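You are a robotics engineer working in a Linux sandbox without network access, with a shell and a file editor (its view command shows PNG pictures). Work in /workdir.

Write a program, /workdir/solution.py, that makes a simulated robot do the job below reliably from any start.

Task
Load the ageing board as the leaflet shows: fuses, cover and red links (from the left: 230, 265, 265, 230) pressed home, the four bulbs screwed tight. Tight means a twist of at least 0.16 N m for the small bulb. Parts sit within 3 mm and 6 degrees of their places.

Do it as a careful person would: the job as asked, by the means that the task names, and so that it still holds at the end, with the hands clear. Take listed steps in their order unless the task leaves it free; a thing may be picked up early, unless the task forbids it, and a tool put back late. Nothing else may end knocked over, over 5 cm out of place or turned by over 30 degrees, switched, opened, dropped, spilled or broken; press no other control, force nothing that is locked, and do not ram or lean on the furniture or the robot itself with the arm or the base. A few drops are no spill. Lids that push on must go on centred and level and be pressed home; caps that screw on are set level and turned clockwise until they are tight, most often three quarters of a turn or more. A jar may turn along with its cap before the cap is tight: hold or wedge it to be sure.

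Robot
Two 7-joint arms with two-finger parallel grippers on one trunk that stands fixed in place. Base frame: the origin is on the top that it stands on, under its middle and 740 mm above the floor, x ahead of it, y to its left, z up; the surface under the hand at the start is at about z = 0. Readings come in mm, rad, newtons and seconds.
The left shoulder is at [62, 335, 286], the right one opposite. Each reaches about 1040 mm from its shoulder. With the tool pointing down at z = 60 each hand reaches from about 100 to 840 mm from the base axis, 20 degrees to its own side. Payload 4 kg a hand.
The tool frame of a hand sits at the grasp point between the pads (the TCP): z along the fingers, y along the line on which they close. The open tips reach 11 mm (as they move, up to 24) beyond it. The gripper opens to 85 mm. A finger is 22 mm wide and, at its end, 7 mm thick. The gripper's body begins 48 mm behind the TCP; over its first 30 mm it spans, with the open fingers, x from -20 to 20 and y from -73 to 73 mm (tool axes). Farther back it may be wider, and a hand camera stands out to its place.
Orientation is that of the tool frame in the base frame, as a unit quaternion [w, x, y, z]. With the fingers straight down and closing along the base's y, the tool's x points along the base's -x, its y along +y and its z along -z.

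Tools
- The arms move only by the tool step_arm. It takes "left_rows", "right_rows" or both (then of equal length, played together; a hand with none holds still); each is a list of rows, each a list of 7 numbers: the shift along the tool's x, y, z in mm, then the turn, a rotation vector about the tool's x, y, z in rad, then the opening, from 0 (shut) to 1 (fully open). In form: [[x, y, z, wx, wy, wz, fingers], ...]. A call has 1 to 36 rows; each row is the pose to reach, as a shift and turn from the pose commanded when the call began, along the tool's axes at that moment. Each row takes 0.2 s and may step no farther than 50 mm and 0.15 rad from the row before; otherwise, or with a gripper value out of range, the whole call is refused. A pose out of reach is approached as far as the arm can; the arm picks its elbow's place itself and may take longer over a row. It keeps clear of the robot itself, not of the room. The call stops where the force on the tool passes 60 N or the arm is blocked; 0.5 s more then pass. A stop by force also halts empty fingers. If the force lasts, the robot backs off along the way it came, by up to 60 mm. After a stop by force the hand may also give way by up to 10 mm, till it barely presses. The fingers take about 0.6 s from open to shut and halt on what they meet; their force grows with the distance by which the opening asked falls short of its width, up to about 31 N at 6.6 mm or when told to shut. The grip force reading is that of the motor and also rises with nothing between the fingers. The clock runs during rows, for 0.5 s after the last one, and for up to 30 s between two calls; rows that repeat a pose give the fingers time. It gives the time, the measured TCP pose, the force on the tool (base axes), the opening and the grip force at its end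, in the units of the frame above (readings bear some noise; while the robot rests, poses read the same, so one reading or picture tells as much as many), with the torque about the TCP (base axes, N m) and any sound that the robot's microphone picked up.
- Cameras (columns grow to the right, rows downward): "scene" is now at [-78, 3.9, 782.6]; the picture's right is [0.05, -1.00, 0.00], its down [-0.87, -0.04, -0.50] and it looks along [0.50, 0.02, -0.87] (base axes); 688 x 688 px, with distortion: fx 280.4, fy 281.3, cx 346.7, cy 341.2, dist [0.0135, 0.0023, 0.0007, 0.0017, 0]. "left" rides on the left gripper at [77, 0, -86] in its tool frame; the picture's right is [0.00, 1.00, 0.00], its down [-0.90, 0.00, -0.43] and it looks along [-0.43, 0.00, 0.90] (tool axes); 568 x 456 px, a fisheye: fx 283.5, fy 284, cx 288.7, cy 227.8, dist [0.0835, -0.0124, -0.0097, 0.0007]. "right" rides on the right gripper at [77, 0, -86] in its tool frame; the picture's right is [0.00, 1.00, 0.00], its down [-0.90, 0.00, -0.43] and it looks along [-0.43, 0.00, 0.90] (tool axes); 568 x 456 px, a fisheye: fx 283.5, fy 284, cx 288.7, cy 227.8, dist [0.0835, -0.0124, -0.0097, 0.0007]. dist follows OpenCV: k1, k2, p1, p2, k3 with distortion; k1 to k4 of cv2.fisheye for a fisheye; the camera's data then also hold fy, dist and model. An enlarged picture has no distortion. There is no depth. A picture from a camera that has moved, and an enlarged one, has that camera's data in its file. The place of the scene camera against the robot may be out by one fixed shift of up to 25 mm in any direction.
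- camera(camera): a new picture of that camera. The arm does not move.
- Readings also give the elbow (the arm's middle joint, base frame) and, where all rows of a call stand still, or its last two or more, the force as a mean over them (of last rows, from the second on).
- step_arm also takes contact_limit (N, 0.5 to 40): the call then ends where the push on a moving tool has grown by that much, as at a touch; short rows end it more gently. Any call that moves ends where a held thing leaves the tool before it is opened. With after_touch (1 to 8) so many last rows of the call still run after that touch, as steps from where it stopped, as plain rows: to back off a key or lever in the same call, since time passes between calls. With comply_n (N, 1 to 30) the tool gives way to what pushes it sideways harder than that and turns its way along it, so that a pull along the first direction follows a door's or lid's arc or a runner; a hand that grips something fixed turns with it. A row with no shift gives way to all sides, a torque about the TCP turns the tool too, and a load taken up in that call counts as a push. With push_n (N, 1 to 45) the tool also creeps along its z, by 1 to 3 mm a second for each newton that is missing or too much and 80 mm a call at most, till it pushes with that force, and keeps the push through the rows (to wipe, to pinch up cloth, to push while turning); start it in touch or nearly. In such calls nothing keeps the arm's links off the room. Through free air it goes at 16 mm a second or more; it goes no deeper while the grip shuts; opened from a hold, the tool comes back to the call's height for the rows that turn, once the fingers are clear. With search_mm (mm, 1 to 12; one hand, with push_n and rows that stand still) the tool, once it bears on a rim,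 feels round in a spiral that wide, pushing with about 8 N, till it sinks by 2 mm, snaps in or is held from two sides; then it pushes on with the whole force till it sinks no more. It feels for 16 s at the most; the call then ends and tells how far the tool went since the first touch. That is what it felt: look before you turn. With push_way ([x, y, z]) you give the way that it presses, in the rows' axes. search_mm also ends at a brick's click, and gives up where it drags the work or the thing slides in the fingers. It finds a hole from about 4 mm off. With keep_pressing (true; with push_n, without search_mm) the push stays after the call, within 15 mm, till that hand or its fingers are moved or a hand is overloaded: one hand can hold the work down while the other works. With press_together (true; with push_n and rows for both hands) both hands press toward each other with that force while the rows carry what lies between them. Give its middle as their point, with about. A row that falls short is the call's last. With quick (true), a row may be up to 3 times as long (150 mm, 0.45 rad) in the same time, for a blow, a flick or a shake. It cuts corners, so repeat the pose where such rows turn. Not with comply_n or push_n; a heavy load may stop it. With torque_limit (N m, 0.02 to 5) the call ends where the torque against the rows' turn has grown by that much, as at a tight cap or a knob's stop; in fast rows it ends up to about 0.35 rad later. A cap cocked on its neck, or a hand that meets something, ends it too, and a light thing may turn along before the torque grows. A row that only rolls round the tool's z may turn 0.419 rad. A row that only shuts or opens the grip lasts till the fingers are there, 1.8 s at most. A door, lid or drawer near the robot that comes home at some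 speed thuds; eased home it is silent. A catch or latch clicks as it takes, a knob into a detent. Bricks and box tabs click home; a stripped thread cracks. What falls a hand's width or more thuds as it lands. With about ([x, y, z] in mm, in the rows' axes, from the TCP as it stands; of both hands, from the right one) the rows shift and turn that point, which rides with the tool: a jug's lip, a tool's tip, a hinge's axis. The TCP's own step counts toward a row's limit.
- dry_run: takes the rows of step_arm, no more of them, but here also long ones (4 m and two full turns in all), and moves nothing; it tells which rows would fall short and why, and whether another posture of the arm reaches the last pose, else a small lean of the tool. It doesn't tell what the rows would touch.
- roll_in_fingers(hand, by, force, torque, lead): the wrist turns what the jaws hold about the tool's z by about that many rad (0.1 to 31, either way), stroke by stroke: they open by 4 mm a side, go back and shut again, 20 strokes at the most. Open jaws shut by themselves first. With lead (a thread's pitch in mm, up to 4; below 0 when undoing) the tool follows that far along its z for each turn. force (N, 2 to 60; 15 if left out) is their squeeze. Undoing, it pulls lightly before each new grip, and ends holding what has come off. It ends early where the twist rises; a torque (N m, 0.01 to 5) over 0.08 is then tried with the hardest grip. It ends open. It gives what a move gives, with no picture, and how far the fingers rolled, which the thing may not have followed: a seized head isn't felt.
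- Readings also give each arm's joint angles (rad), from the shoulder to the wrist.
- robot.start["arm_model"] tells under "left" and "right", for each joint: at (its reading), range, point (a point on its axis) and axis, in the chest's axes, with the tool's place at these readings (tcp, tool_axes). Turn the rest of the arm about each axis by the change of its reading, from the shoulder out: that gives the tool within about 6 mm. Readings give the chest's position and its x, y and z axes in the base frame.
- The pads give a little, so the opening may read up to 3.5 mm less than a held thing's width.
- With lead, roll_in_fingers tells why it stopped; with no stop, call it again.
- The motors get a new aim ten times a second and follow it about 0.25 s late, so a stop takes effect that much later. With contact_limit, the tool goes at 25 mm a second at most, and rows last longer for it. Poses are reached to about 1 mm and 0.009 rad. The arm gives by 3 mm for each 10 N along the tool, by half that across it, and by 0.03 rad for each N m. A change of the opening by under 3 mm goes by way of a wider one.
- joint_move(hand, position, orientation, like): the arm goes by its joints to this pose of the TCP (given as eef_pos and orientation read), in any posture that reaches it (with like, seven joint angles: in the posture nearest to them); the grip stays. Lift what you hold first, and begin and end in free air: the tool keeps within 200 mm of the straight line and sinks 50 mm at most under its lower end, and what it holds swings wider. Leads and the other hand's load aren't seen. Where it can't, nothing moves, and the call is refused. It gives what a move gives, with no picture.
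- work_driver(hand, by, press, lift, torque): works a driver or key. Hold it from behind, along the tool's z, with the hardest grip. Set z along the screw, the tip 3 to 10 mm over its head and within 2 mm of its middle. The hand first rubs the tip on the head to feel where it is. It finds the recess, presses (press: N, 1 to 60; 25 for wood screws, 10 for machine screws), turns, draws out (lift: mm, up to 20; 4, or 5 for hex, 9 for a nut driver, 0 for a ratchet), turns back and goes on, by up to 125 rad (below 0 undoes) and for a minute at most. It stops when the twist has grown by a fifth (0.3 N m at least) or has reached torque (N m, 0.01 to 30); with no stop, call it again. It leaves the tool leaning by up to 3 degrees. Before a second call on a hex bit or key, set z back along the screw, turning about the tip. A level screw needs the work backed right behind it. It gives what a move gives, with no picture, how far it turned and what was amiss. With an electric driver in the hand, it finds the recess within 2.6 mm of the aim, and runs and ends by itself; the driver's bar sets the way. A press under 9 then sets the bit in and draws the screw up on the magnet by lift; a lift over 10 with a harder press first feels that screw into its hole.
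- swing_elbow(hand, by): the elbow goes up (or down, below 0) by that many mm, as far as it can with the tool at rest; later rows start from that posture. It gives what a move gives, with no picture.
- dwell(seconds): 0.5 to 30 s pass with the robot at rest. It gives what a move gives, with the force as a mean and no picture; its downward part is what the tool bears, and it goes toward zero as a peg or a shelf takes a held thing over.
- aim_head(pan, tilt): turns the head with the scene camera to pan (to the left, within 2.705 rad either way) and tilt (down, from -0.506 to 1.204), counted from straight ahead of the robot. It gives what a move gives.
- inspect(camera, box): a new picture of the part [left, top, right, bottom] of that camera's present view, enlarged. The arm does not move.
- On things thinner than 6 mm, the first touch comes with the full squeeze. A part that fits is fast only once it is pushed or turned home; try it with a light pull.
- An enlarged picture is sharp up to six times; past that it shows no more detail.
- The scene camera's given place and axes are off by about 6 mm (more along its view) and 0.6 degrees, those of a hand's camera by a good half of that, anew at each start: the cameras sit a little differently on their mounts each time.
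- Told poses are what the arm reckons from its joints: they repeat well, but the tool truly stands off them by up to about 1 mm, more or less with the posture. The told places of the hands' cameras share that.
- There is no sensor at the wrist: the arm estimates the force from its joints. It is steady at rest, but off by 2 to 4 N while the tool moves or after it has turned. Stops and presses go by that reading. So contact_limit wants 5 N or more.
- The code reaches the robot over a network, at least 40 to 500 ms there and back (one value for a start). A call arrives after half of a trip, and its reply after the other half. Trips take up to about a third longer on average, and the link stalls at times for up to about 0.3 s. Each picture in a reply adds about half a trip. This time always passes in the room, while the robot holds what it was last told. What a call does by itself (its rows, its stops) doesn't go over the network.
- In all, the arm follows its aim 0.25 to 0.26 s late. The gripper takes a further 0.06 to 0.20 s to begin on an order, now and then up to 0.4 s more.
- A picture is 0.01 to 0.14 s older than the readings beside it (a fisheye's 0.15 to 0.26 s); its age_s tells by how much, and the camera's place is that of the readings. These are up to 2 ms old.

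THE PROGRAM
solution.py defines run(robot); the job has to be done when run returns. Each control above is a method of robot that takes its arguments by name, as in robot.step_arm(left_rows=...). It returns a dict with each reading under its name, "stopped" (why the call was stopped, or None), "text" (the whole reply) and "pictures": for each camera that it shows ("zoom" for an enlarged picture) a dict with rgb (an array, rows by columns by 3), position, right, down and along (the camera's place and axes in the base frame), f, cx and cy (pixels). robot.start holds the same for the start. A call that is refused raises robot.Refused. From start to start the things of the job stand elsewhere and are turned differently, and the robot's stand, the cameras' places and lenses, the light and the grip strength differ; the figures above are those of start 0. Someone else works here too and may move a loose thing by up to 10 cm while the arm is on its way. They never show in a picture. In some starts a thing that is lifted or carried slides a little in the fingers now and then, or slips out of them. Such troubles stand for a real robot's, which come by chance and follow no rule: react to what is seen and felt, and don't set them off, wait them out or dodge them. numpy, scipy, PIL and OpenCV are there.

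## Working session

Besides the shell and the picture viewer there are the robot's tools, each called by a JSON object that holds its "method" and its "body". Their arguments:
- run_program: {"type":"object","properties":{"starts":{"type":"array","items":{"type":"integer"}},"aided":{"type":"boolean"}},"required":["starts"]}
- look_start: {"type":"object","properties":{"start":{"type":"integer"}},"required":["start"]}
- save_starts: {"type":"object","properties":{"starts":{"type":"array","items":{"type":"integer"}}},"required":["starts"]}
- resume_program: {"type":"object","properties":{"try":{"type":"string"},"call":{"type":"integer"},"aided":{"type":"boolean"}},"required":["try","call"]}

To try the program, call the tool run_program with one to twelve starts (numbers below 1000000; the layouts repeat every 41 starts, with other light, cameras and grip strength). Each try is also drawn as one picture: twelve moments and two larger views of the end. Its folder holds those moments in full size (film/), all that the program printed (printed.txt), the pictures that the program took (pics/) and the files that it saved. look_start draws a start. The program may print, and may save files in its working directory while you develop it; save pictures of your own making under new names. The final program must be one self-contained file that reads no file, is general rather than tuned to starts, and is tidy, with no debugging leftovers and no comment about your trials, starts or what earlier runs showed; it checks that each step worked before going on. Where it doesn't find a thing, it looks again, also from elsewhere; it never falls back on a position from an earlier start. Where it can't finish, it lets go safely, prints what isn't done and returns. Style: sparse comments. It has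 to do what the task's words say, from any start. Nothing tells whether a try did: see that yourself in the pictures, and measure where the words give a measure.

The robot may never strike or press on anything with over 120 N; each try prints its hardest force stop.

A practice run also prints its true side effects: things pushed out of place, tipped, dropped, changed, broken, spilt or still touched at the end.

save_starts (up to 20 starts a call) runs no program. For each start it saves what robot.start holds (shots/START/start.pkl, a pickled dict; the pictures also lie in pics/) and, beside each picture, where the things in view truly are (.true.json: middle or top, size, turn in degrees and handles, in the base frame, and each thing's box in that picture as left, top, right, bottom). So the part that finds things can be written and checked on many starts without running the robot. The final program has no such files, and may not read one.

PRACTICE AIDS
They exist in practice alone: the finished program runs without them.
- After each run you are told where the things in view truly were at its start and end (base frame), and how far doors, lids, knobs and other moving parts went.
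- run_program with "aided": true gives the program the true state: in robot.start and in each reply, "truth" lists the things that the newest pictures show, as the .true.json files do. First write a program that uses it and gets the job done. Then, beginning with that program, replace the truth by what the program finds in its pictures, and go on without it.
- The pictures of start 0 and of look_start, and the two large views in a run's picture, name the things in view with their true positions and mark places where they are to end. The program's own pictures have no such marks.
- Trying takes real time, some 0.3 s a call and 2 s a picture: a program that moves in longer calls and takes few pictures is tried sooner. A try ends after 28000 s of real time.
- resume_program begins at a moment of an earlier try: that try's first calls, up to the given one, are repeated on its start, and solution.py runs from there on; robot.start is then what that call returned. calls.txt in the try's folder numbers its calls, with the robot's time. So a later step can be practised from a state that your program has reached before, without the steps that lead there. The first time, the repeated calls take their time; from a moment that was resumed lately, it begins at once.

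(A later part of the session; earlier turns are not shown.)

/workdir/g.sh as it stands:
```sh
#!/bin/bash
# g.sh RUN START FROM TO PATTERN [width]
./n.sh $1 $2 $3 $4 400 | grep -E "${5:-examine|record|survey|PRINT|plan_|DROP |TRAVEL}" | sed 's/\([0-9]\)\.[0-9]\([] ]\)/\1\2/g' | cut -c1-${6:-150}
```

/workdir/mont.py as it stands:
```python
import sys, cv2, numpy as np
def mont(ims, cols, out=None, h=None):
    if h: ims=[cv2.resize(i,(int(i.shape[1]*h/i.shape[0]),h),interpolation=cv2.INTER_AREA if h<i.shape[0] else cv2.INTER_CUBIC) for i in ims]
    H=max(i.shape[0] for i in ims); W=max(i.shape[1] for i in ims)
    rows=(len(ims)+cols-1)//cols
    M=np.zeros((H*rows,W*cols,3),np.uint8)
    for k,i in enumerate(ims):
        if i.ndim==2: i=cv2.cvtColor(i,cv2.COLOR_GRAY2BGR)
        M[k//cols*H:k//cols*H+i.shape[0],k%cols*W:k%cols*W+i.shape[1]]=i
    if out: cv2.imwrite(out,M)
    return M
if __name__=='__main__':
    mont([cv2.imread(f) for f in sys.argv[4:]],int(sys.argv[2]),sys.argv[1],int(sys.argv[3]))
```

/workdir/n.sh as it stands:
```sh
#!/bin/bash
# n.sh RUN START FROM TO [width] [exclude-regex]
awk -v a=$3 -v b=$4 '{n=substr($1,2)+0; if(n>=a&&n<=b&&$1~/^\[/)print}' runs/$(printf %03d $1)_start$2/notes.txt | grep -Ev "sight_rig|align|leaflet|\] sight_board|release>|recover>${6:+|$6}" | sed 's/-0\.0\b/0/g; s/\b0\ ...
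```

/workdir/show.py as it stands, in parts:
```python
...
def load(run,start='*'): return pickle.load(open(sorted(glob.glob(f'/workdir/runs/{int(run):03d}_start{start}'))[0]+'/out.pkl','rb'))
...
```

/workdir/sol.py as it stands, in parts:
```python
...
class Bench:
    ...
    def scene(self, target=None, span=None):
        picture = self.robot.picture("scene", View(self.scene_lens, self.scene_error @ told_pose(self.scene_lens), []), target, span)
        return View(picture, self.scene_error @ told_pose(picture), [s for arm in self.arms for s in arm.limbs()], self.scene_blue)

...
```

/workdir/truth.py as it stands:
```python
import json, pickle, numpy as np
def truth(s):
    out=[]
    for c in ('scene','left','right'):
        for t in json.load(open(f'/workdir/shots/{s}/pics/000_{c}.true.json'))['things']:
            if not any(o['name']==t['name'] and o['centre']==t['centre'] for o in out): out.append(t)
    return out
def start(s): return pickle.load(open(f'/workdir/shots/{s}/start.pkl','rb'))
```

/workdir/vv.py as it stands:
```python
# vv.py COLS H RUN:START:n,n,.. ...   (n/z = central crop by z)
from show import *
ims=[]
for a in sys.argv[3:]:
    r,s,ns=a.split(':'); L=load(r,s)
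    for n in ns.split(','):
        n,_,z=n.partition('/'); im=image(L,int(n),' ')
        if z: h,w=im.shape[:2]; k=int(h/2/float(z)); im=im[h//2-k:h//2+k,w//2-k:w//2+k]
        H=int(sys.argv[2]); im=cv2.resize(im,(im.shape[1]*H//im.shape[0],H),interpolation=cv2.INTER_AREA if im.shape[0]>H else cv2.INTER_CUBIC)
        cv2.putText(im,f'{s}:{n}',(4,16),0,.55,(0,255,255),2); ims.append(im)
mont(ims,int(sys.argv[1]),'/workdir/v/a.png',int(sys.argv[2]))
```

```bash
cd /workdir && for s in 75 111 113; do echo == $s; ./g.sh 20 $s 0 2000 "record.*cover|PRINT|DROP |plan_st|pick gap.*cover" 130 | grep -v "fuse\[" | sed 's/; bulb.*//' | head -42; done
```

```text
== 75
[18 v8] record cover[311 344 33 0 0 94] 1.00
[21 v11] record cover[311 344 33 0 0 94] 1.00
[163 v41] record cover[311 344 33 0 0 93] 1.00S
[172 v42] pick gap 10 cover[311 344 33 0 0 94] 1.00 hold [-0 0 20 122 -122 -10]
[173 v42] DROP cover [297 -44 169 -131 112 12]
[175 v42] PRINT cover: DROPPED
[181 v44] record cover[214 -33 46 9 174 8] 0.81S
[181 v44] plan_staging left cost 26 g2 w46 open 70 lean 22,10 to [514. 251. 8.]
[189 v45] PRINT cover: the grip is not right
[195 v47] record cover[215 -34 44 7 166 -1] 0.91S
[195 v47] plan_staging left cost 24 g2 w46 open 62 lean 13,11 to [514. 251. 8.]
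[203 v48] PRINT cover: the grip is not right
[231 v62] record cover[205 -14 31 0 0 -9] 0.69
[235 v64] record cover[205 -33 39 -9 -177 0] 0.85S
[235 v64] plan_staging left cost 24 g1 w38 open 54 lean 6,43 to [514. 251. 8.]
[247 v65] pick gap 29 cover[205 -32 39 -9 -177 0] 0.85 hold [1 0 41 4 4 89]
[248 v65] PRINT cover: it slipped out of the fingers
[254 v67] record cover[204 -35 40 -170 0 56] 0.94S
[254 v67] plan_staging left cost 25 g1 w46 open 62 lean 2,9 to [514. 251. 8.]
[261 v68] pick gap 46 cover[204 -35 40 -170 0 56] 0.94 hold [2 11 34 -27 -25 -86]
[270 v70] record cover[514 250 8 51 128 -20] 1.00S
[270 v70] plan_staging left cost 13 g2 w26 open 50 lean 40,13 to [514. 191. 19.]
[277 v71] PRINT cover: the grip is not right
[283 v73] record cover[511 252 8 53 128 -21] 1.00S
[283 v73] plan_staging left cost 22 g1 w46 open 62 lean 9,9 to [514. 191. 8.]
[290 v74] pick gap 46 cover[512 251 8 53 128 -21] 1.00 hold [1 11 31 -28 -24 -86]
[300 v76] record cover[514 191 8 -142 59 56] 1.00S
[300 v76] plan_staging right cost 24 g1 w46 open 62 lean 13,13 to [394. 10. 8.]
[310 v77] pick gap 46 cover[513 190 8 -142 59 55] 1.00 hold [-3 -11 31 19 -34 89]
[319 v79] record cover[393 10 8 166 2 -65] 1.00S
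[319 v79] plan_staging right cost 23 g1 w46 open 62 lean 9,9 to [514. 191. 8.]
[326 v80] pick gap 46 cover[393 9 8 166 2 -65] 1.00 hold [-0 -11 30 25 -27 87]
[336 v82] record cover[513 191 8 -142 58 56] 1.00S
[336 v82] plan_staging left cost 20 g1 w26 open 50 lean 49,22 to [514. 191. 19.]
[343 v83] pick gap 26 cover[512 190 8 -142 58 56] 1.00 hold [7 -20 34 78 -53 53]
[344 v83] PRINT cover: it slipped out of the fingers
[350 v85] record cover[352 139 13 145 -94 -5] 0.97S
[350 v85] plan_staging left cost 24 g1 w38 open 54 lean 1,44 to [454. 310. 8.]
[357 v86] pick gap 38 cover[353 139 13 144 -95 -5] 0.97 hold [-2 0 40 -5 -5 89]
[366 v88] record cover[454 311 8 101 102 -40] 1.00S
[366 v88] plan_staging left cost 11 g1 w26 open 42 lean 47,3 to [514. 191. 19.]
[373 v89] pick gap 26 cover[453 310 8 101 102 -40] 1.00 hold [0 20 34 -70 -67 -67]
== 111
[17 v8] record cover[277 383 33 0 0 -95] 1.00
[20 v11] record cover[277 383 33 0 0 -95] 1.00
[25 v13] record cover[279 384 33 0 0 -94] 1.00
[47 v20] PRINT fuse: the fingers met something
[114 v33] DROP fuse [264 -106 139 10 179 0]
[116 v33] PRINT fuse: DROPPED
[152 v42] PRINT fuse: it is not where it was
[184 v50] record cover[278 384 33 0 0 84] 0.98S
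[194 v51] pick gap 10 cover[278 383 33 0 0 84] 0.98 hold [0 0 22 116 -116 -20]
[195 v51] DROP cover [449 158 230 -170 57 3]
[197 v51] PRINT cover: DROPPED
[203 v53] record cover[448 142 8 162 18 -63] 1.00S
[203 v53] plan_staging left cost 25 g1 w46 open 62 lean 12,13 to [444. 360. 8.]
[211 v54] PRINT cover: the grip is not right
[217 v56] record cover[447 141 8 161 20 -63] 1.00S
[217 v56] plan_staging left cost 22 g1 w46 open 62 lean 0,9 to [384. 360. 8.]
[223 v57] PRINT cover: it slipped out of the fingers
[229 v59] record cover[468 129 8 -19 135 7] 1.00S
[229 v59] plan_staging left cost 27 g2 w38 open 62 lean 38,48 to [384. 360. 8.]
[239 v60] PRINT cover: the grip is not right
[245 v62] record cover[468 130 8 -23 135 9] 1.00S
[245 v62] plan_staging left cost 30 g6 w38 open 62 lean 30,46 to [444. 360. 8.]
[253 v63] PRINT cover: the grip is not right
[259 v65] record cover[469 130 10 -23 129 10] 0.99S
[259 v65] plan_staging left cost 26 g1 w26 open 42 lean 47,34 to [444. 360. 19.]
[266 v66] pick gap 26 cover[470 132 10 -23 129 10] 0.99 hold [7 20 34 -82 -43 -43]
[276 v68] record cover[441 362 19 70 68 -70] 1.00S
[276 v68] plan_staging left cost 24 g1 w26 open 42 lean 0,0 to [ 446. -240. 19.]
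[285 v69] pick gap 44 cover[442 363 19 70 68 -70] 1.00 hold [0 0 20 0 -135 0]
[303 v72] plan_staging left cost 11 g1 w13 open 29 lean 13,10 to [444. 360. 15.]
[365 v82] DROP link [219 -84 150 130 -123 -0]
[367 v82] PRINT link: DROPPED
[373 v84] plan_staging right cost 9 g1 w38 open 54 lean 8,8 to [ 506. -300. 6.]
[452 v97] plan_staging left cost 4 g1 w26 open 42 lean 1,1 to [444. 300. 22.]
[462 v98] DROP bulb [456 324 71 -160 80 0]
[464 v98] PRINT bulb: DROPPED
[505 v105] DROP bulb [269 68 190 138 115 0]
[507 v105] PRINT bulb: DROPPED
[593 v123] PRINT the board is loaded
== 113
[16 v8] record cover[415 390 33 0 0 87] 1.00
[19 v11] record cover[415 390 33 0 0 -92] 1.00
[147 v41] record cover[417 390 33 0 0 -93] 1.00S
[154 v42] pick gap 10 cover[417 390 33 0 0 -93] 1.00 hold [-0 0 19 -127 -127 0]
[155 v42] DROP cover [409 233 180 174 -44 0]
[157 v42] PRINT cover: DROPPED
[163 v44] record cover[359 216 42 -150 -71 23] 0.94S
[163 v44] plan_staging left cost 22 g1 w46 open 62 lean 25,9 to [567. 299. 8.]
[171 v45] pick gap 46 cover[360 215 42 -150 -70 23] 0.94 hold [-0 11 32 -24 -28 -87]
[181 v47] record cover[565 300 8 52 128 -20] 1.00S
[181 v47] plan_staging left cost 23 g1 w46 open 62 lean 8,9 to [446. 240. 8.]
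[189 v48] pick gap 46 cover[565 300 8 52 128 -20] 1.00 hold [0 11 29 -26 -26 -87]
[198 v50] record cover[444 240 8 -167 0 65] 0.98S
[198 v50] plan_staging left cost 11 g2 w26 open 50 lean 44,24 to [507. 359. 19.]
[201 v51] PRINT cover: it is not where it was
[207 v53] record cover[444 240 8 -167 0 65] 1.00S
[207 v53] plan_staging left cost 11 g2 w26 open 50 lean 47,29 to [447. 360. 19.]
[214 v54] PRINT cover: the grip is not right
[220 v56] record cover[444 240 8 166 4 -65] 1.00S
[220 v56] plan_staging left cost 13 g5 w26 open 50 lean 33,19 to [507. 359. 19.]
[229 v57] PRINT cover: the grip is not right
[257 v70] record link[150 -58 26 0 0 92] 1.00; link[182 -169 26 0 0 -147] 1.00; cover[263 -270 31 1 89 7] 0.67; cover[220 -270 28 
[289 v82] record cover[460 251 33 0 0 -174] 0.73
[293 v84] record cover[458 245 8 176 8 -18] 0.69S
[296 v85] record cover[460 246 7 -8 179 0] 0.91S
[296 v85] plan_staging left cost 22 g1 w46 open 62 lean 32,10 to [567. 299. 8.]
[304 v86] pick gap 46 cover[461 246 7 -9 179 0] 0.91 hold [0 -11 31 29 -23 86]
[313 v88] record cover[568 297 8 -142 58 56] 1.00S
[313 v88] plan_staging left cost 23 g1 w46 open 62 lean 8,9 to [507. 359. 8.]
[320 v89] pick gap 46 cover[567 298 8 -142 58 56] 1.00 hold [0 11 31 -27 -25 -86]
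[329 v91] record cover[507 358 8 102 102 -40] 1.00S
[329 v91] plan_staging left cost 8 g1 w26 open 42 lean 45,0 to [447. 360. 19.]
[337 v92] pick gap 26 cover[507 358 8 102 102 -40] 1.00 hold [0 20 31 -69 -69 -69]
[346 v94] record cover[446 359 19 69 69 -69] 1.00S
[356 v95] pick gap 44 cover[447 360 19 68 69 -68] 1.00 hold [7 0 17 0 -135 0]
[372 v98] plan_staging left cost 11 g1 w30 open 46 lean 0,0 to [507. 359. 6.]
[391 v101] plan_staging left cost 7 g1 w30 open 46 lean 0,0 to [567. 299. 6.]
[472 v116] plan_staging right cost 15 g1 w13 open 29 lean 54,35 to [446. 180. 15.]
[482 v117] DROP link [418 -212 189 -137 -9 20]
[484 v117] PRINT link: DROPPED
[490 v119] plan_staging left cost 9 g1 w23 open 39 lean 1,1 to [567. 299. 6.]
[600 v139] DROP bulb [370 -57 184 180 -0 0]
```

```bash
cd /workdir && cat dev/t26.py; cat dev/t19.py; grep -l "slipped" runs/01[6-8]_*/printed.txt | while read f; do echo $f $(grep -h "slipped" $f | cut -c1-60 | sort | uniq -c | tr '\n' ';'); done
```

```text
from t19 import *
def one(a):
    s,x,y,yaw,rest=a; b,p=setup(s,Cover,[0]*6); p.pose=b.rig@shift([x,y,0])@turn(Z,yaw*DEG)@Cover.rests[rest]; out=f'{a} clear {distance(skin(p.solids,5)+5*Z,b.solids(but=p)).min():.0f} '
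    for n in range(3):
        t=time.time()
        try: m,d=step(b,p)
        except Exception as e: return out+repr(e)
        if m.cost>999: return out+'NONE'
        lean=[int(np.arccos(-T[2,2].clip(-1,1))/DEG+.5) for T in(m.pick@m.grip.aim,m.place@m.grip.tool)]
        out+=f" | {d}{m.arm.name[0]}{m.grip.width:.0f} {lean[0]}/{lean[1]} g{m.grip.cost:.1f} ={m.cost:.0f} up{m.place[2,2]:.1f} t{time.time()-t:.0f}"; p.pose=m.place
        if d=='D': break
    return out
if __name__=='__main__':
    import multiprocessing as mp
    C=[(37,-60,470,0,2),(37,-60,470,90,2),(37,-60,470,270,2),(2,150,0,0,2),(2,150,0,180,2),(2,-150,0,0,2),(2,-150,0,180,2),(2,150,0,0,1),(2,150,0,180,1),(2,-150,0,0,1),(2,-150,0,180,1),(37,-60,470,90,1),(37,-60,470,270,1)]
    for r in mp.Pool(2).imap(one,C): print(r,flush=True)
from t7 import *
CASES={'a':(20,Link,[265.1,-307.7,12.5,26.2,87.2,-26.2]),'b':(25,Link,[354.7,-275.3,18.8,-89.7,33.3,67.7]),'c':(34,Link,[21.7,-237.6,26,0,0,89.1]),
 'd':(34,Link,[253,-215,64.5,0,90,0]),'e':(33,Fuse,[167.2,308.8,5.2,0,0,118.1]),'f':(25,Fuse,[482,-409,5.2,0,0,92])}
def setup(s,k,v):
    class Q: start=start(s)
    b=Job(Robot(Q)); world(s,b)
    for kk in KINDS[:KINDS.index(k)]: b.seated+=[Part(kk,b.rig@shift(x)) for x in kk.seats]
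    b.loose=[p for p in b.loose if KINDS.index(p.kind)>KINDS.index(k)]
    p=Part(k,twist(np.r_[v[:3],np.array(v[3:])*DEG]),1,True); b.loose.append(p); return b,p
def one(a):
    c,seed=a; b,p=setup(*CASES[c]); b.random=np.random.default_rng(seed); t=time.time(); m=b.plan_staging(p)
    if m.cost>999: return f'{c}:NONE t{time.time()-t:.0f}'
    lean=[int(np.arccos(-T[2,2].clip(-1,1))/DEG+.5) for T in(m.pick@m.grip.aim,m.place@m.grip.tool)]
    return f"{c}:{m.arm.name[0]}{m.grip.width:.0f} {lean[0]}/{lean[1]} g{m.grip.cost:.1f} ={m.cost:.0f} t{time.time()-t:.0f}"
if __name__=='__main__':
    import multiprocessing as mp
    for c in sys.argv[1]: print(' | '.join(mp.Pool(2).map(one,[(c,i) for i in range(int(sys.argv[2]))],1)),flush=True)
runs/017_start4/printed.txt 1 fuse: it slipped out of the fingers;
runs/018_start37/printed.txt 1 cover: it slipped out of the fingers;
runs/018_start47/printed.txt 1 cover: it slipped out of the fingers;
runs/018_start66/printed.txt 1 link: it slipped out of the fingers;
runs/018_start75/printed.txt 1 link: it slipped out of the fingers;
```

```bash
cd /workdir && ./n.sh 20 110 196 216 220 | head -40; python3 show.py 20:110 c 200 212 | cut -c1-220; ./g.sh 20 75 373 2000 "record.*cover|PRINT|DROP |plan_st|pick gap" 130 | sed 's/; bulb.*//' | head -50
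```

```text
[196 v47] record cover[569.3 398.4 19 101 41.5 -101] 0.91S; bulb[589.2 330.8 22.4 -78 -63.2 -78] 0.94S
[196 v47] plan_seating False
[196 v47] plan_staging left cost 6.4 g1 w26 open 42 lean 0,0 to [449. 459. 19.]
[196 v47] pick> cover[569.3 398.4 19 101 41.5 -101] 0.91
[199 v48] fit approach [-0.3 1. 0. ] 1.4 [0.72]
[202 v48] ease short 0.6 at [582.4 413.6 51. ] F [0 -2.1 -0.8]
[204 v48] ease short 1.1 at [583.4 414.3 83.4] F [0.3 -0.3 -2.1]
[204 v48] pick gap 25.9 cover[569 399.4 19 100.1 42.6 -100.1] 0.91 hold [0.1 20 32.5 -69.3 -69.3 -69.3]
[204 v48] put_down> 
[207 v48] ease short 23.8 at [448.5 478.2 74.8] F [-0.2 -0.5 1.5]
[209 v48] ease short 0.3 at [448.2 478.3 111. ] F [-0.2 2.4 0.1]
[209 v48] examine> cover[448.5 458 42.3 69.4 68.8 -69.4] 0.91
[214 v50] record bulb[316.8 489.8 27.5 -65.2 -52.7 -85.8] 0.96
[216 v51] record cover[445.7 428.7 11.4 116.2 127 -19.4] 0.69S; bulb[315.4 490.3 25.2 -66.3 -55.4 -83.1] 0.98S
[216 v51] plan_seating False
[216 v51] plan_staging left cost 22.5 g1 w46 open 62 lean 18,9 to [446. 219. 8.]
[216 v51] pick> cover[445.7 428.7 11.4 116.2 127 -19.4] 0.69
200 l 505.6 3  [583.6, 413.6, 81.8] q [-0.1, 0.8, 0.1, 1.5, -0.1, 0.9, 1.0] ez 591 F [-1, 2, 1] g 42.4 
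201 l 506.9 3  [583.1, 414.6, 80.1] q [-0.1, 0.8, 0.1, 1.5, -0.1, 0.9, 1.0] ez 591 F [0, 2, 1] g 42.4 
202 l 508.8 3 {'contact_limit': 15} [582.4, 413.6, 51.0] q [-0.1, 0.8, 0.1, 1.5, -0.1, 0.8, 1.0] ez 579 F [0, -2, -1] g 42.4 
203 l 510.4 1  [582.6, 413.6, 51.5] q [-0.1, 0.8, 0.1, 1.5, -0.1, 0.8, 1.0] ez 579 F [0, -1, 0] g 25.9 
204 l 512.5 3 {'contact_limit': 30} [583.4, 414.3, 83.4] q [-0.1, 0.7, 0.1, 1.5, -0.1, 0.9, 1.0] ez 594 F [0, 0, -2] g 25.9 
205 l 515.5 11  [447.4, 479.0, 81.5] q [-0.2, 0.6, 0.3, 1.9, -0.2, 0.7, 0.6] ez 638 F [0, -2, 3] g 25.9 
206 l 517.0 3 {'contact_limit': 7} [448.3, 478.2, 75.0] q [-0.2, 0.6, 0.2, 1.9, -0.2, 0.6, 0.6] ez 636 F [-1, 1, 2] g 25.9 {'stopped': "stopped in row 2 (left hand): the force on the tool changed by as much as was asked;
207 l 518.2 3 {'contact_limit': 10} [448.5, 478.2, 74.8] q [-0.2, 0.6, 0.2, 1.9, -0.2, 0.6, 0.6] ez 637 F [0, 0, 2] g 25.9 {'stopped': "stopped in row 2 (left hand): the force on the tool changed by as much as was asked;
208 l 519.3 1  [448.4, 478.1, 74.7] q [-0.2, 0.6, 0.2, 1.9, -0.2, 0.6, 0.6] ez 637 F [0, 0, -1] g 37.5 
209 l 521.4 3 {'contact_limit': 30} [448.2, 478.3, 111.0] q [-0.2, 0.5, 0.3, 1.9, -0.2, 0.7, 0.6] ez 652 F [0, 2, 0] g 37.5 
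210 l 523.5 5  [371.6, 542.3, 164.0] q [-0.4, 0.3, 0.3, 2.0, -0.1, 0.8, 0.7] ez 681 F [0, 1, -2] g 37.5 
211 l 524.8 1  [372.0, 542.2, 163.7] q [-0.4, 0.3, 0.3, 2.0, -0.1, 0.8, 0.7] ez 681 F [-1, 1, -2] g 85.3 
212 inspect {'camera': 'left', 'box': [226, 0, 568, 342]}
[373 v89] pick gap 26 cover[453 310 8 101 102 -40] 1.00 hold [0 20 34 -70 -67 -67]
[382 v91] record cover[514 190 19 100 41 -100] 0.88S
[382 v91] plan_staging left cost 12 g1 w26 open 42 lean 0,0 to [514. 191. 19.]
[391 v92] pick gap 44 cover[514 189 19 100 41 -100] 0.88 hold [7 0 18 0 -135 0]
[417 v96] pick gap 13 link[334 -364 32 0 0 178] 0.95 hold [0 0 19 -116 -116 20]
[418 v96] PRINT link: it slipped out of the fingers
[440 v106] pick gap 29 link[359 -221 28 0 0 -155] 0.97 hold [0 0 27 0 -165 0]
[456 v110] plan_staging left cost 18 g3 w13 open 37 lean 56,34 to [514. 311. 15.]
[464 v111] pick gap 13 link[21 -237 26 0 0 -90] 1.00 hold [-0 0 22 -93 93 -49]
[485 v114] pick gap 13 link[513 312 15 90 -0 -0] 0.93 hold [6 0 23 -100 -100 41]
[514 v120] pick gap 29 link[142 -481 26 0 0 -98] 1.00 hold [10 0 16 173 0 -46]
[538 v126] plan_staging right cost 33 g2 w23 open 39 lean 40,50 to [454. 130. 6.]
[546 v127] PRINT link: the grip is not right
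[554 v130] plan_staging False
[554 v130] plan_staging False
[554 v130] PRINT link: no hand can get at it
[567 v136] plan_staging False
[567 v136] plan_staging right cost 6 g1 w45 open 61 lean 20,45 to [ 395. -290. 22.]
[570 v137] PRINT link: it is not where it was
[582 v142] plan_staging right cost 19 g4 w13 open 29 lean 47,45 to [514. 311. 15.]
[589 v143] pick gap 13 link[386 -510 13 173 -37 16] 0.81 hold [-0 0 31 -35 35 -84]
[591 v143] DROP link [364 -1 130 -121 -121 -11]
[593 v143] PRINT link: DROPPED
[599 v145] plan_staging left cost 12 g1 w30 open 40 lean 0,0 to [514. 191. 6.]
[610 v146] pick gap 29 link[382 -11 6 -63 72 63] 1.00 hold [0 0 20 0 -90 0]
[619 v148] plan_staging right cost 13 g1 w23 open 39 lean 19,19 to [454. 130. 6.]
[630 v149] pick gap 29 link[513 190 6 0 -90 0] 0.95 hold [-4 0 24 163 0 -76]
[643 v152] plan_staging left cost 22 g3 w30 open 46 lean 43,48 to [514. 311. 6.]
[652 v153] pick gap 32 link[223 -328 33 0 -179 0] 0.99 hold [-1 0 26 -64 0 -167]
[653 v153] PRINT link: it slipped out of the fingers
[675 v165] plan_staging left cost 16 g2 w38 open 54 lean 55,35 to [514. 191. 15.]
[683 v166] PRINT link: the grip is not right
```

```bash
cd /workdir && python3 vv.py 3 420 20:110:46,47,48,49,50,51
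```

```text
(no output)
```

View /workdir/v/a.png

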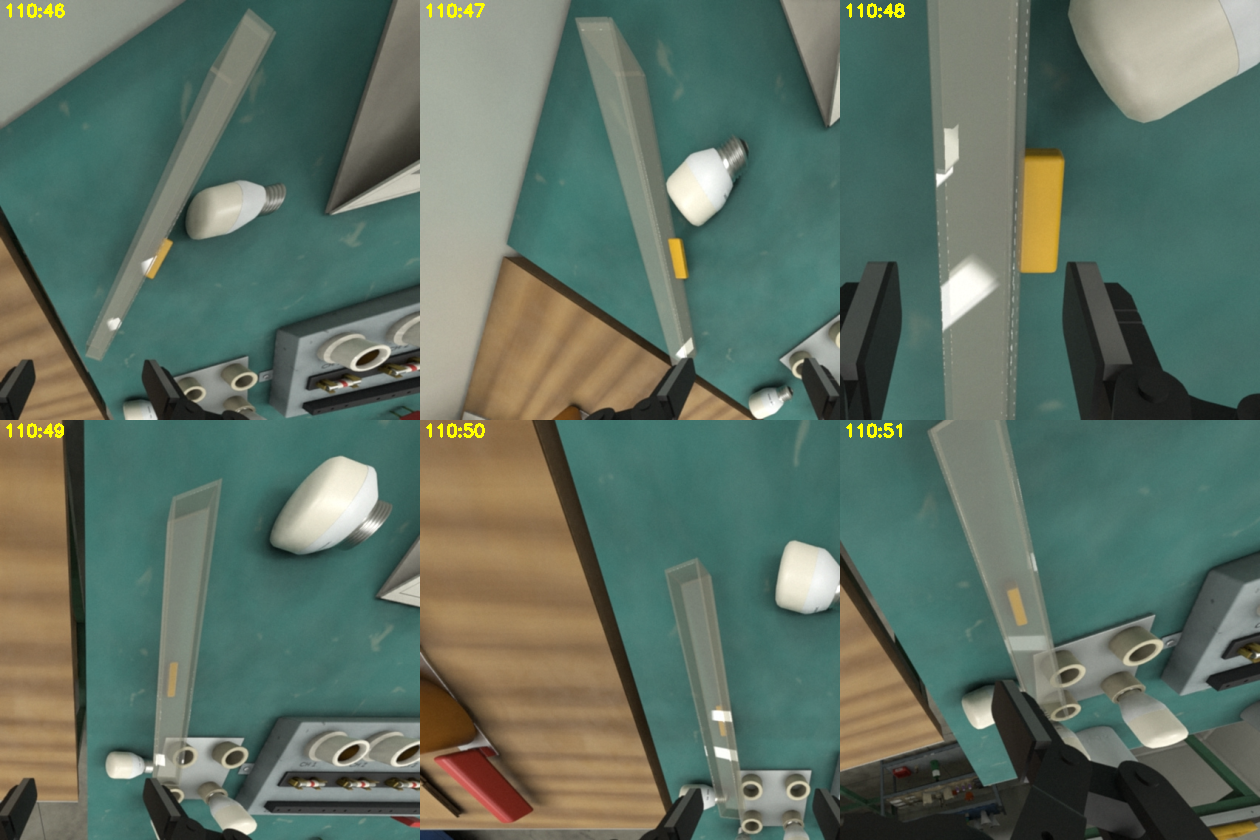

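```bash
cd /workdir && for a in "75 274 277" "75 341 344" "113 211 214" "113 226 229" "111 208 211" "111 221 223" "110 396 398"; do set -- $a; echo == $a; python3 show.py 20:$1 c $2 $3 | sed 's/q \[[^]]*\] ez [0-9]*//' | cut -c1-170; done; ./n.sh 20 111 203 211 160;  ./n.sh 20 113 207 214 160; ./n.sh 20 75 410 420 160
```

```text
== 75 274 277
274 l 807.7 3  [515.5, 220.1, 72.4]  F [2, -2, -1] g 50.0 
275 l 809.5 3 {'contact_limit': 15} [514.1, 239.8, 49.2]  F [0, -1, 0] g 50.0 
276 l 811.4 1  [514.4, 240.3, 49.7]  F [-1, 1, 3] g 32.5 
277 l 812.4 1  [514.4, 239.0, 48.7]  F [1, 0, 0] g 50.3 
== 75 341 344
341 l 1063.0 3 {'contact_limit': 15} [512.9, 202.6, 46.8]  F [1, 0, -1] g 50.3 
342 l 1064.2 1  [512.9, 203.0, 47.1]  F [2, 0, 0] g 28.7 
343 l 1066.1 3 {'contact_limit': 30} [512.7, 202.8, 78.5]  F [0, 0, 0] g 26.0 
344 l 1069.4 28  [395.1, 143.9, 150.3]  F [-1, -1, 0] g 0.0 {'stopped': 'stopped in row 11 (left hand): the held thing left the tool; the commanded pose is now the measur
== 113 211 214
211 l 588.7 3  [428.4, 208.5, 68.5]  F [0, -1, -1] g 50.4 
212 l 590.7 3 {'contact_limit': 15} [440.4, 226.6, 48.2]  F [-1, 0, 1] g 50.4 
213 l 592.5 1  [440.5, 226.3, 48.4]  F [0, 0, 3] g 31.2 
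214 l 593.8 1  [440.4, 225.8, 47.9]  F [-1, 0, 1] g 50.0 
== 113 226 229
226 l 647.9 3  [442.8, 228.9, 48.2]  F [0, 2, 0] g 50.0 
227 l 649.3 3  [441.6, 229.2, 47.0]  F [1, 1, 1] g 50.0 
228 l 651.0 1  [441.2, 229.2, 47.7]  F [1, 2, 3] g 5.2 
229 l 652.4 1  [441.5, 228.9, 46.7]  F [1, 0, 1] g 49.6 
== 111 208 211
208 l 512.9 3 {'contact_limit': 15} [460.4, 151.3, 38.7]  F [-1, -1, -1] g 62.4 
209 l 514.1 3  [461.2, 152.7, 39.0]  F [-1, -1, -2] g 62.4 
210 l 515.8 1  [460.9, 152.3, 39.9]  F [-3, -1, -1] g 52.8 
211 l 517.1 1  [461.4, 152.4, 39.9]  F [0, 0, -2] g 61.6 
== 111 221 223
221 l 562.2 3  [459.2, 144.6, 66.4]  F [0, 0, 3] g 62.4 
222 l 564.1 3 {'contact_limit': 15} [459.4, 145.1, 37.0]  F [0, -1, -1] g 62.4 
223 l 565.6 1  [458.0, 145.5, 37.8]  F [-1, 1, 3] g 20.4 {'stopped': 'stopped in row 1 (left hand): the held thing left the tool; the commanded pose is now the measured o
== 110 396 398
396 l 1203.3 3 {'contact_limit': 15} [459.6, 278.0, 38.9]  F [0, 2, 0] g 62.4 
397 l 1205.1 1  [459.7, 278.2, 39.0]  F [0, 2, 0] g 45.9 
398 l 1207.1 3 {'contact_limit': 30} [459.7, 278.3, 70.3]  F [0, -1, -1] g 3.2 
[203 v53] record cover[448.1 142.5 8.5 162 18.9 -63.8] 1.00S; bulb[511.4 292.9 26.1 -105 -10.8 -134.1] 0.93S
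[203 v53] plan_seating False
[203 v53] plan_staging left cost 25.1 g1.9 w46 open 62 lean 12,13 to [444. 360. 8.]
[203 v53] pick> cover[448.1 142.5 8.5 162 18.9 -63.8] 1.00
[206 v54] fit approach [-0.2 0.3 0. ] 0.2 [1.]
[208 v54] ease short 1.1 at [460.4 151.3 38.7] F [-0.9 -0.9 -0.9]
[211 v54] PRINT cover: the grip is not right
[207 v53] record cover[444.9 240.8 8.5 -167.3 0.8 65.9] 1.00S
[207 v53] plan_seating False
[207 v53] plan_staging left cost 11.1 g2.2 w26 open 50 lean 47,29 to [447. 360. 19.]
[207 v53] pick> cover[444.9 240.8 8.5 -167.3 0.8 65.9] 1.00
[210 v54] fit approach [-0.3 0.1 0. ] 0 [0.9]
[212 v54] ease short 0.5 at [440.4 226.6 48.2] F [-1 0.3 0.7]
[214 v54] PRINT cover: the grip is not right
[413 v96] fit approach [0.1 0.2 0. ] 0.3 [1.]
[415 v96] ease short 0.8 at [ 334.3 -371. 50.5] F [-1 -1.8 -0.4]
[417 v96] ease short 0.5 at [ 334.3 -371.4 82.8] F [0.5 1.5 -0.7]
[417 v96] pick gap 13.3 link[334.9 -364.6 32 0 0 178.9] 0.95 hold [0.4 0 19.7 -116.4 -116.4 20.5]
[418 v96] TRAVEL it slipped out of the fingers [186.9 -123.6 103.7 116.2 116.6 -20.5]
[418 v96] PRINT link: it slipped out of the fingers
[419 v96] ease short 1.1 at [ 316.3 -277.4 170.6] F [-2.4 0.4 -0.1]
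[419 v96] examine> link[312.8 -274.1 26 0 0 0] 0.60
```

```bash
cd /workdir && python3 vv.py 3 420 20:111:54,57 20:113:54,92 20:75:71,96
```

```text
(no output)
```

View /workdir/v/a.png

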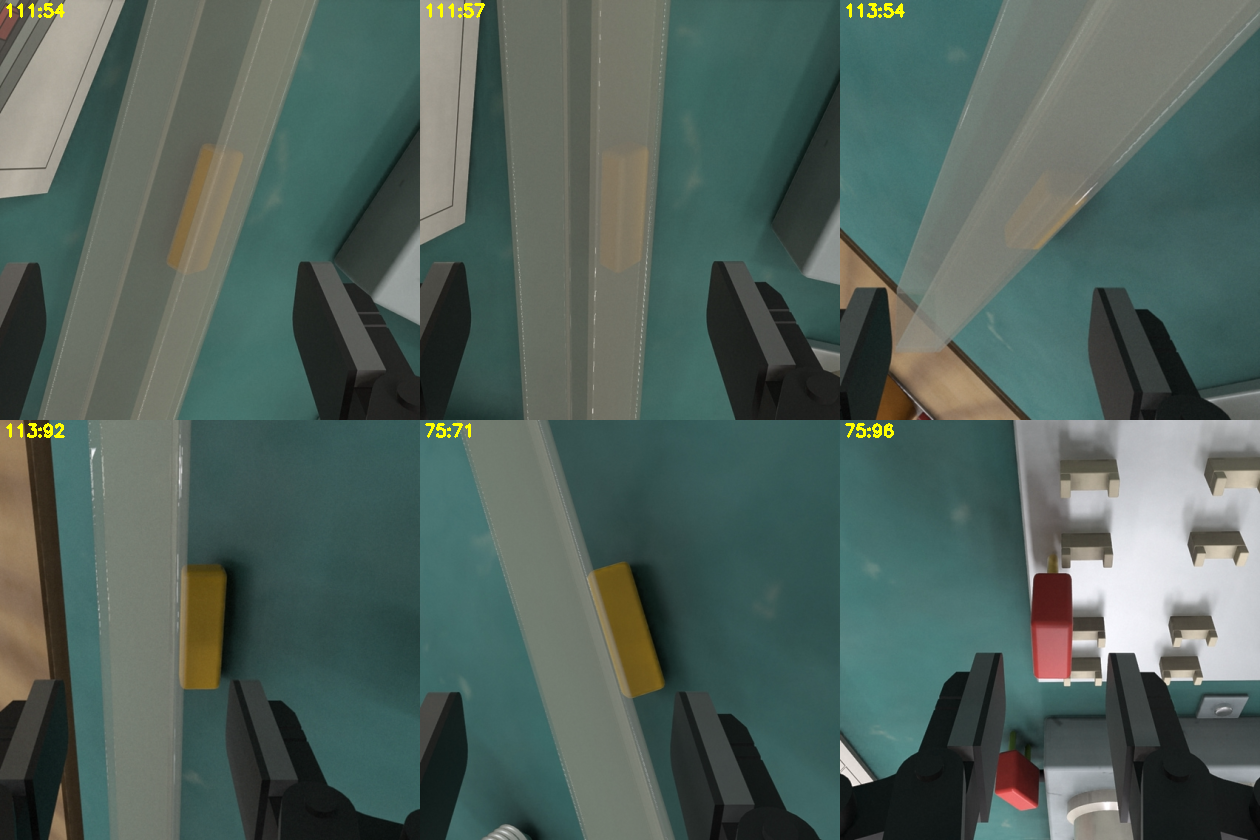

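```bash
cd /workdir && ./g.sh 20 102 140 2000 "record.*cover|PRINT|DROP |plan_st|pick gap|examine" 130 | sed 's/; bulb.*//' | head -16; ./g.sh 20 113 596 2000 "record.*bulb|PRINT|DROP |plan_st|pick gap" 150 | head -24; ls runs/020_start102 | head; cat dev/t7.py
```

```text
[150 v38] pick gap 9 fuse[375 -193 5 0 0 -88] 0.82 hold [0 0 20 -127 -127 0]
[176 v42] examine> cover[394 574 8 -112 93 44] 0.93
[183 v45] examine> cover[363 442 33 0 0 -69] 1.00
[187 v47] record cover[365 440 33 0 0 -69] 1.00S
[194 v48] pick gap 9 cover[364 441 33 0 0 -69] 1.00 hold [-0 0 19 -127 -127 0]
[195 v48] DROP cover [466 477 332 177 31 0]
[197 v48] PRINT cover: DROPPED
[198 v48] examine> cover[466 477 33 0 0 0] 0.60
[203 v50] record cover[423 593 33 0 0 110] 0.97S
[203 v50] plan_staging False
[203 v50] PRINT cover: no hand can get at it
[204 v50] examine> cover[423 593 33 0 0 110] 0.97
[208 v52] record cover[423 593 33 0 0 -69] 1.00S
[208 v52] plan_staging False
[208 v52] PRINT cover: no hand can get at it
[209 v52] examine> cover[423 593 33 0 0 -69] 1.00
[599 v139] pick gap 44 bulb[101 99 61 -0 2 -72] 0.92 hold [0 0 8 0 -180 0]
[600 v139] DROP bulb [370 -57 184 180 -0 0]
[602 v139] PRINT bulb: DROPPED
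[608 v141] record bulb[487 -1 30 5 -135 2] 0.69S
[610 v142] record bulb[487 -1 30 5 -135 2] 0.76S
[610 v142] plan_staging left cost 5 g1 w45 open 61 lean 19,26 to [446. 240. 22.]
[614 v143] PRINT bulb: it is not where it was
[626 v148] record bulb[241 291 67 -0 -8 -6] 0.99S
[636 v149] pick gap 44 bulb[241 290 67 -6 -6 87] 0.99 hold [0 0 9 180 0 0]
[637 v149] DROP bulb [224 99 240 134 110 8]
[639 v149] PRINT bulb: DROPPED
[645 v151] record bulb[136 150 22 -2 -90 -2] 0.82S
[645 v151] plan_staging right cost 6 g1 w26 open 42 lean 0,0 to [446. 180. 22.]
[652 v152] PRINT bulb: the grip is not right
[658 v154] record bulb[136 146 22 -2 -90 -2] 0.95S
[658 v154] plan_staging left cost 6 g1 w26 open 42 lean 20,20 to [387. 360. 22.]
[668 v155] pick gap 0 bulb[136 146 22 -2 -90 -2] 0.95 hold [-43 0 31 103 0 -147]
[669 v155] PRINT bulb: it slipped out of the fingers
[676 v157] record bulb[142 141 22 -2 -90 -2] 0.96S
[676 v157] plan_staging left cost 6 g1 w26 open 42 lean 18,18 to [387. 360. 22.]
[685 v158] pick gap 26 bulb[142 141 22 -2 -90 -2] 0.96 hold [-42 0 32 105 0 -145]
[694 v160] record bulb[383 358 22 67 -70 67] 0.97S
[703 v161] pick gap 44 bulb[384 357 22 67 -70 67] 0.97 hold [0 0 8 155 0 -90]
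calls.txt
film
film.png
notes.txt
out.pkl
pics
printed.txt
solution.py
from t5 import *
import sol,json
from truth import truth
def rig_of(s):
    S=start(s)
    class Q: start=S
    b=Bench(Robot(Q)); p=S['pictures']['scene']; v=View(p,told_pose(p),[]); hs=[View(S['pictures'][c],told_pose(S['pictures'][c]),[]) for c in('left','right')]
    P=shift([[x,y,0] for x in(245,295) for y in range(-180,621,50)])
    return pos(P[likeness(RIG_OUTLINE,P,[v]+hs,9).argmax()]).tolist()
def world(s,b):
    b.rig=shift(RIGS[s]); b.leaflet=b.rig@shift([280,0,0])
    for t in truth(s):
        k=kind_of(t['name']); T=shift(t['centre'])@turn(Z,(t.get('yaw',0)+90)*DEG)
        if 'leaflet' in t['name']: b.leaflet=level(T)
        if not k: continue
        if k is Link and t['tilt']>20: T=T@turn(Y,np.pi/2)
        if k is Bulb and t['tilt']>5:
            c=[shift(t['centre'])@turn(Z,a*DEG)@turn(X,t['tilt']*DEG) for a in (range(0,360,5) if abs(t['tilt']-90)>3 else [s*70])]
            T=max(c,key=lambda T:distance(skin(placed(T@shift(18.5*Z),k.solids),6),b.fixtures()[8:]).min().clip(None,0)-.1*abs(distance(skin(placed(T@shift(18.5*Z),k.solids[:2]),6),b.fixtures()[8:]).min()))
        b.loose.append(Part(k,T@shift(-MID[k]*Z),1,True))
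def step(b,p):
    k=p.kind; m=b.plan_seating(p)
    if m.cost>5 and k.holders: m=b.plan_seating(p,k.holders)
    if m.cost>7:
        m2=b.plan_staging(p)
        if m2.cost+2<m.cost: return m2,'S'
    return m,'N' if m.cost>999 else 'H' if k is Link and pos(m.place)[2]<40 else 'D'
def one(s):
    class Q: start=start(s)
    b=Job(Robot(Q)); world(s,b); out=f'{s} {RIGS[s][:2]}: '; tm=0
    for k in KINDS:
        for p in sorted([p for p in b.loose if p.kind is k],key=lambda p:p.pose[2,2]>.8):
            o=f'{k.name[0]}{pos(p.pose)[:2].astype(int).tolist()}'; d='N'
            for n in range(4 if os.environ.get('K',k.name[0])==k.name[0] else 0):
                t0=time.time(); m,d=step(b,p); tm=max(tm,time.time()-t0)
                if d=='N': o+=' NONE'; break
                lean=[int(np.arccos(-T[2,2].clip(-1,1))/DEG+.5) for T in(m.pick@m.grip.aim,m.place@m.grip.tool)]
                o+=f" {d}{m.arm.name[0]}{m.grip.width:.0f}:{lean[0]}/{lean[1]}={m.cost:.0f}"; p.pose=m.place
                if d=='D': break
            if '=' in o and (n or m.cost>7) or 'NONE' in o: out+=o+'; '
            b.loose.remove(p); p.pose=above(m.place,-k.brought) if d=='D' else b.rig@shift(b.vacant(k)[0]); b.seated.append(p)
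    sc=[round(min(a.strain(b.rig@shift(x)@Bulb.twins@Bulb.grips[0].tool).min() for a in b.arms)) for x in Bulb.seats]
    return out+f' t{tm:.0f} '+(str(sc) if max(sc)>1 else '')
if not os.path.exists('rigs.json'): json.dump([rig_of(s) for s in range(41)],open('rigs.json','w'))
RIGS=np.array(json.load(open('rigs.json'))).astype(int).tolist()
if __name__=='__main__':
    import multiprocessing as mp
    for r in mp.Pool(2).imap(one,list(map(int,sys.argv[1:])) or range(41)): print(r,flush=True)
```

```bash
cd /workdir && python3 - <<'E'
import cv2,numpy as np,json,glob
R=json.load(open('rigs.json'))
ss=[s for s in range(41) if R[s][1]<50][:12]
ims=[]
for s in ss:
    f=glob.glob(f'shots/{s}/pics/*scene.png')[0]
    im=cv2.imread(f)[180:460,0:280]; im=cv2.resize(im,(330,330)); cv2.putText(im,f'{s} {R[s][1]:.0f}',(3,18),0,.6,(0,255,255),2); ims.append(im)
while len(ims)%4: ims.append(ims[0]*0)
cv2.imwrite('v/a.png',np.vstack([np.hstack(ims[i:i+4]) for i in range(0,len(ims),4)]))
E
```

```text
(no output)
```

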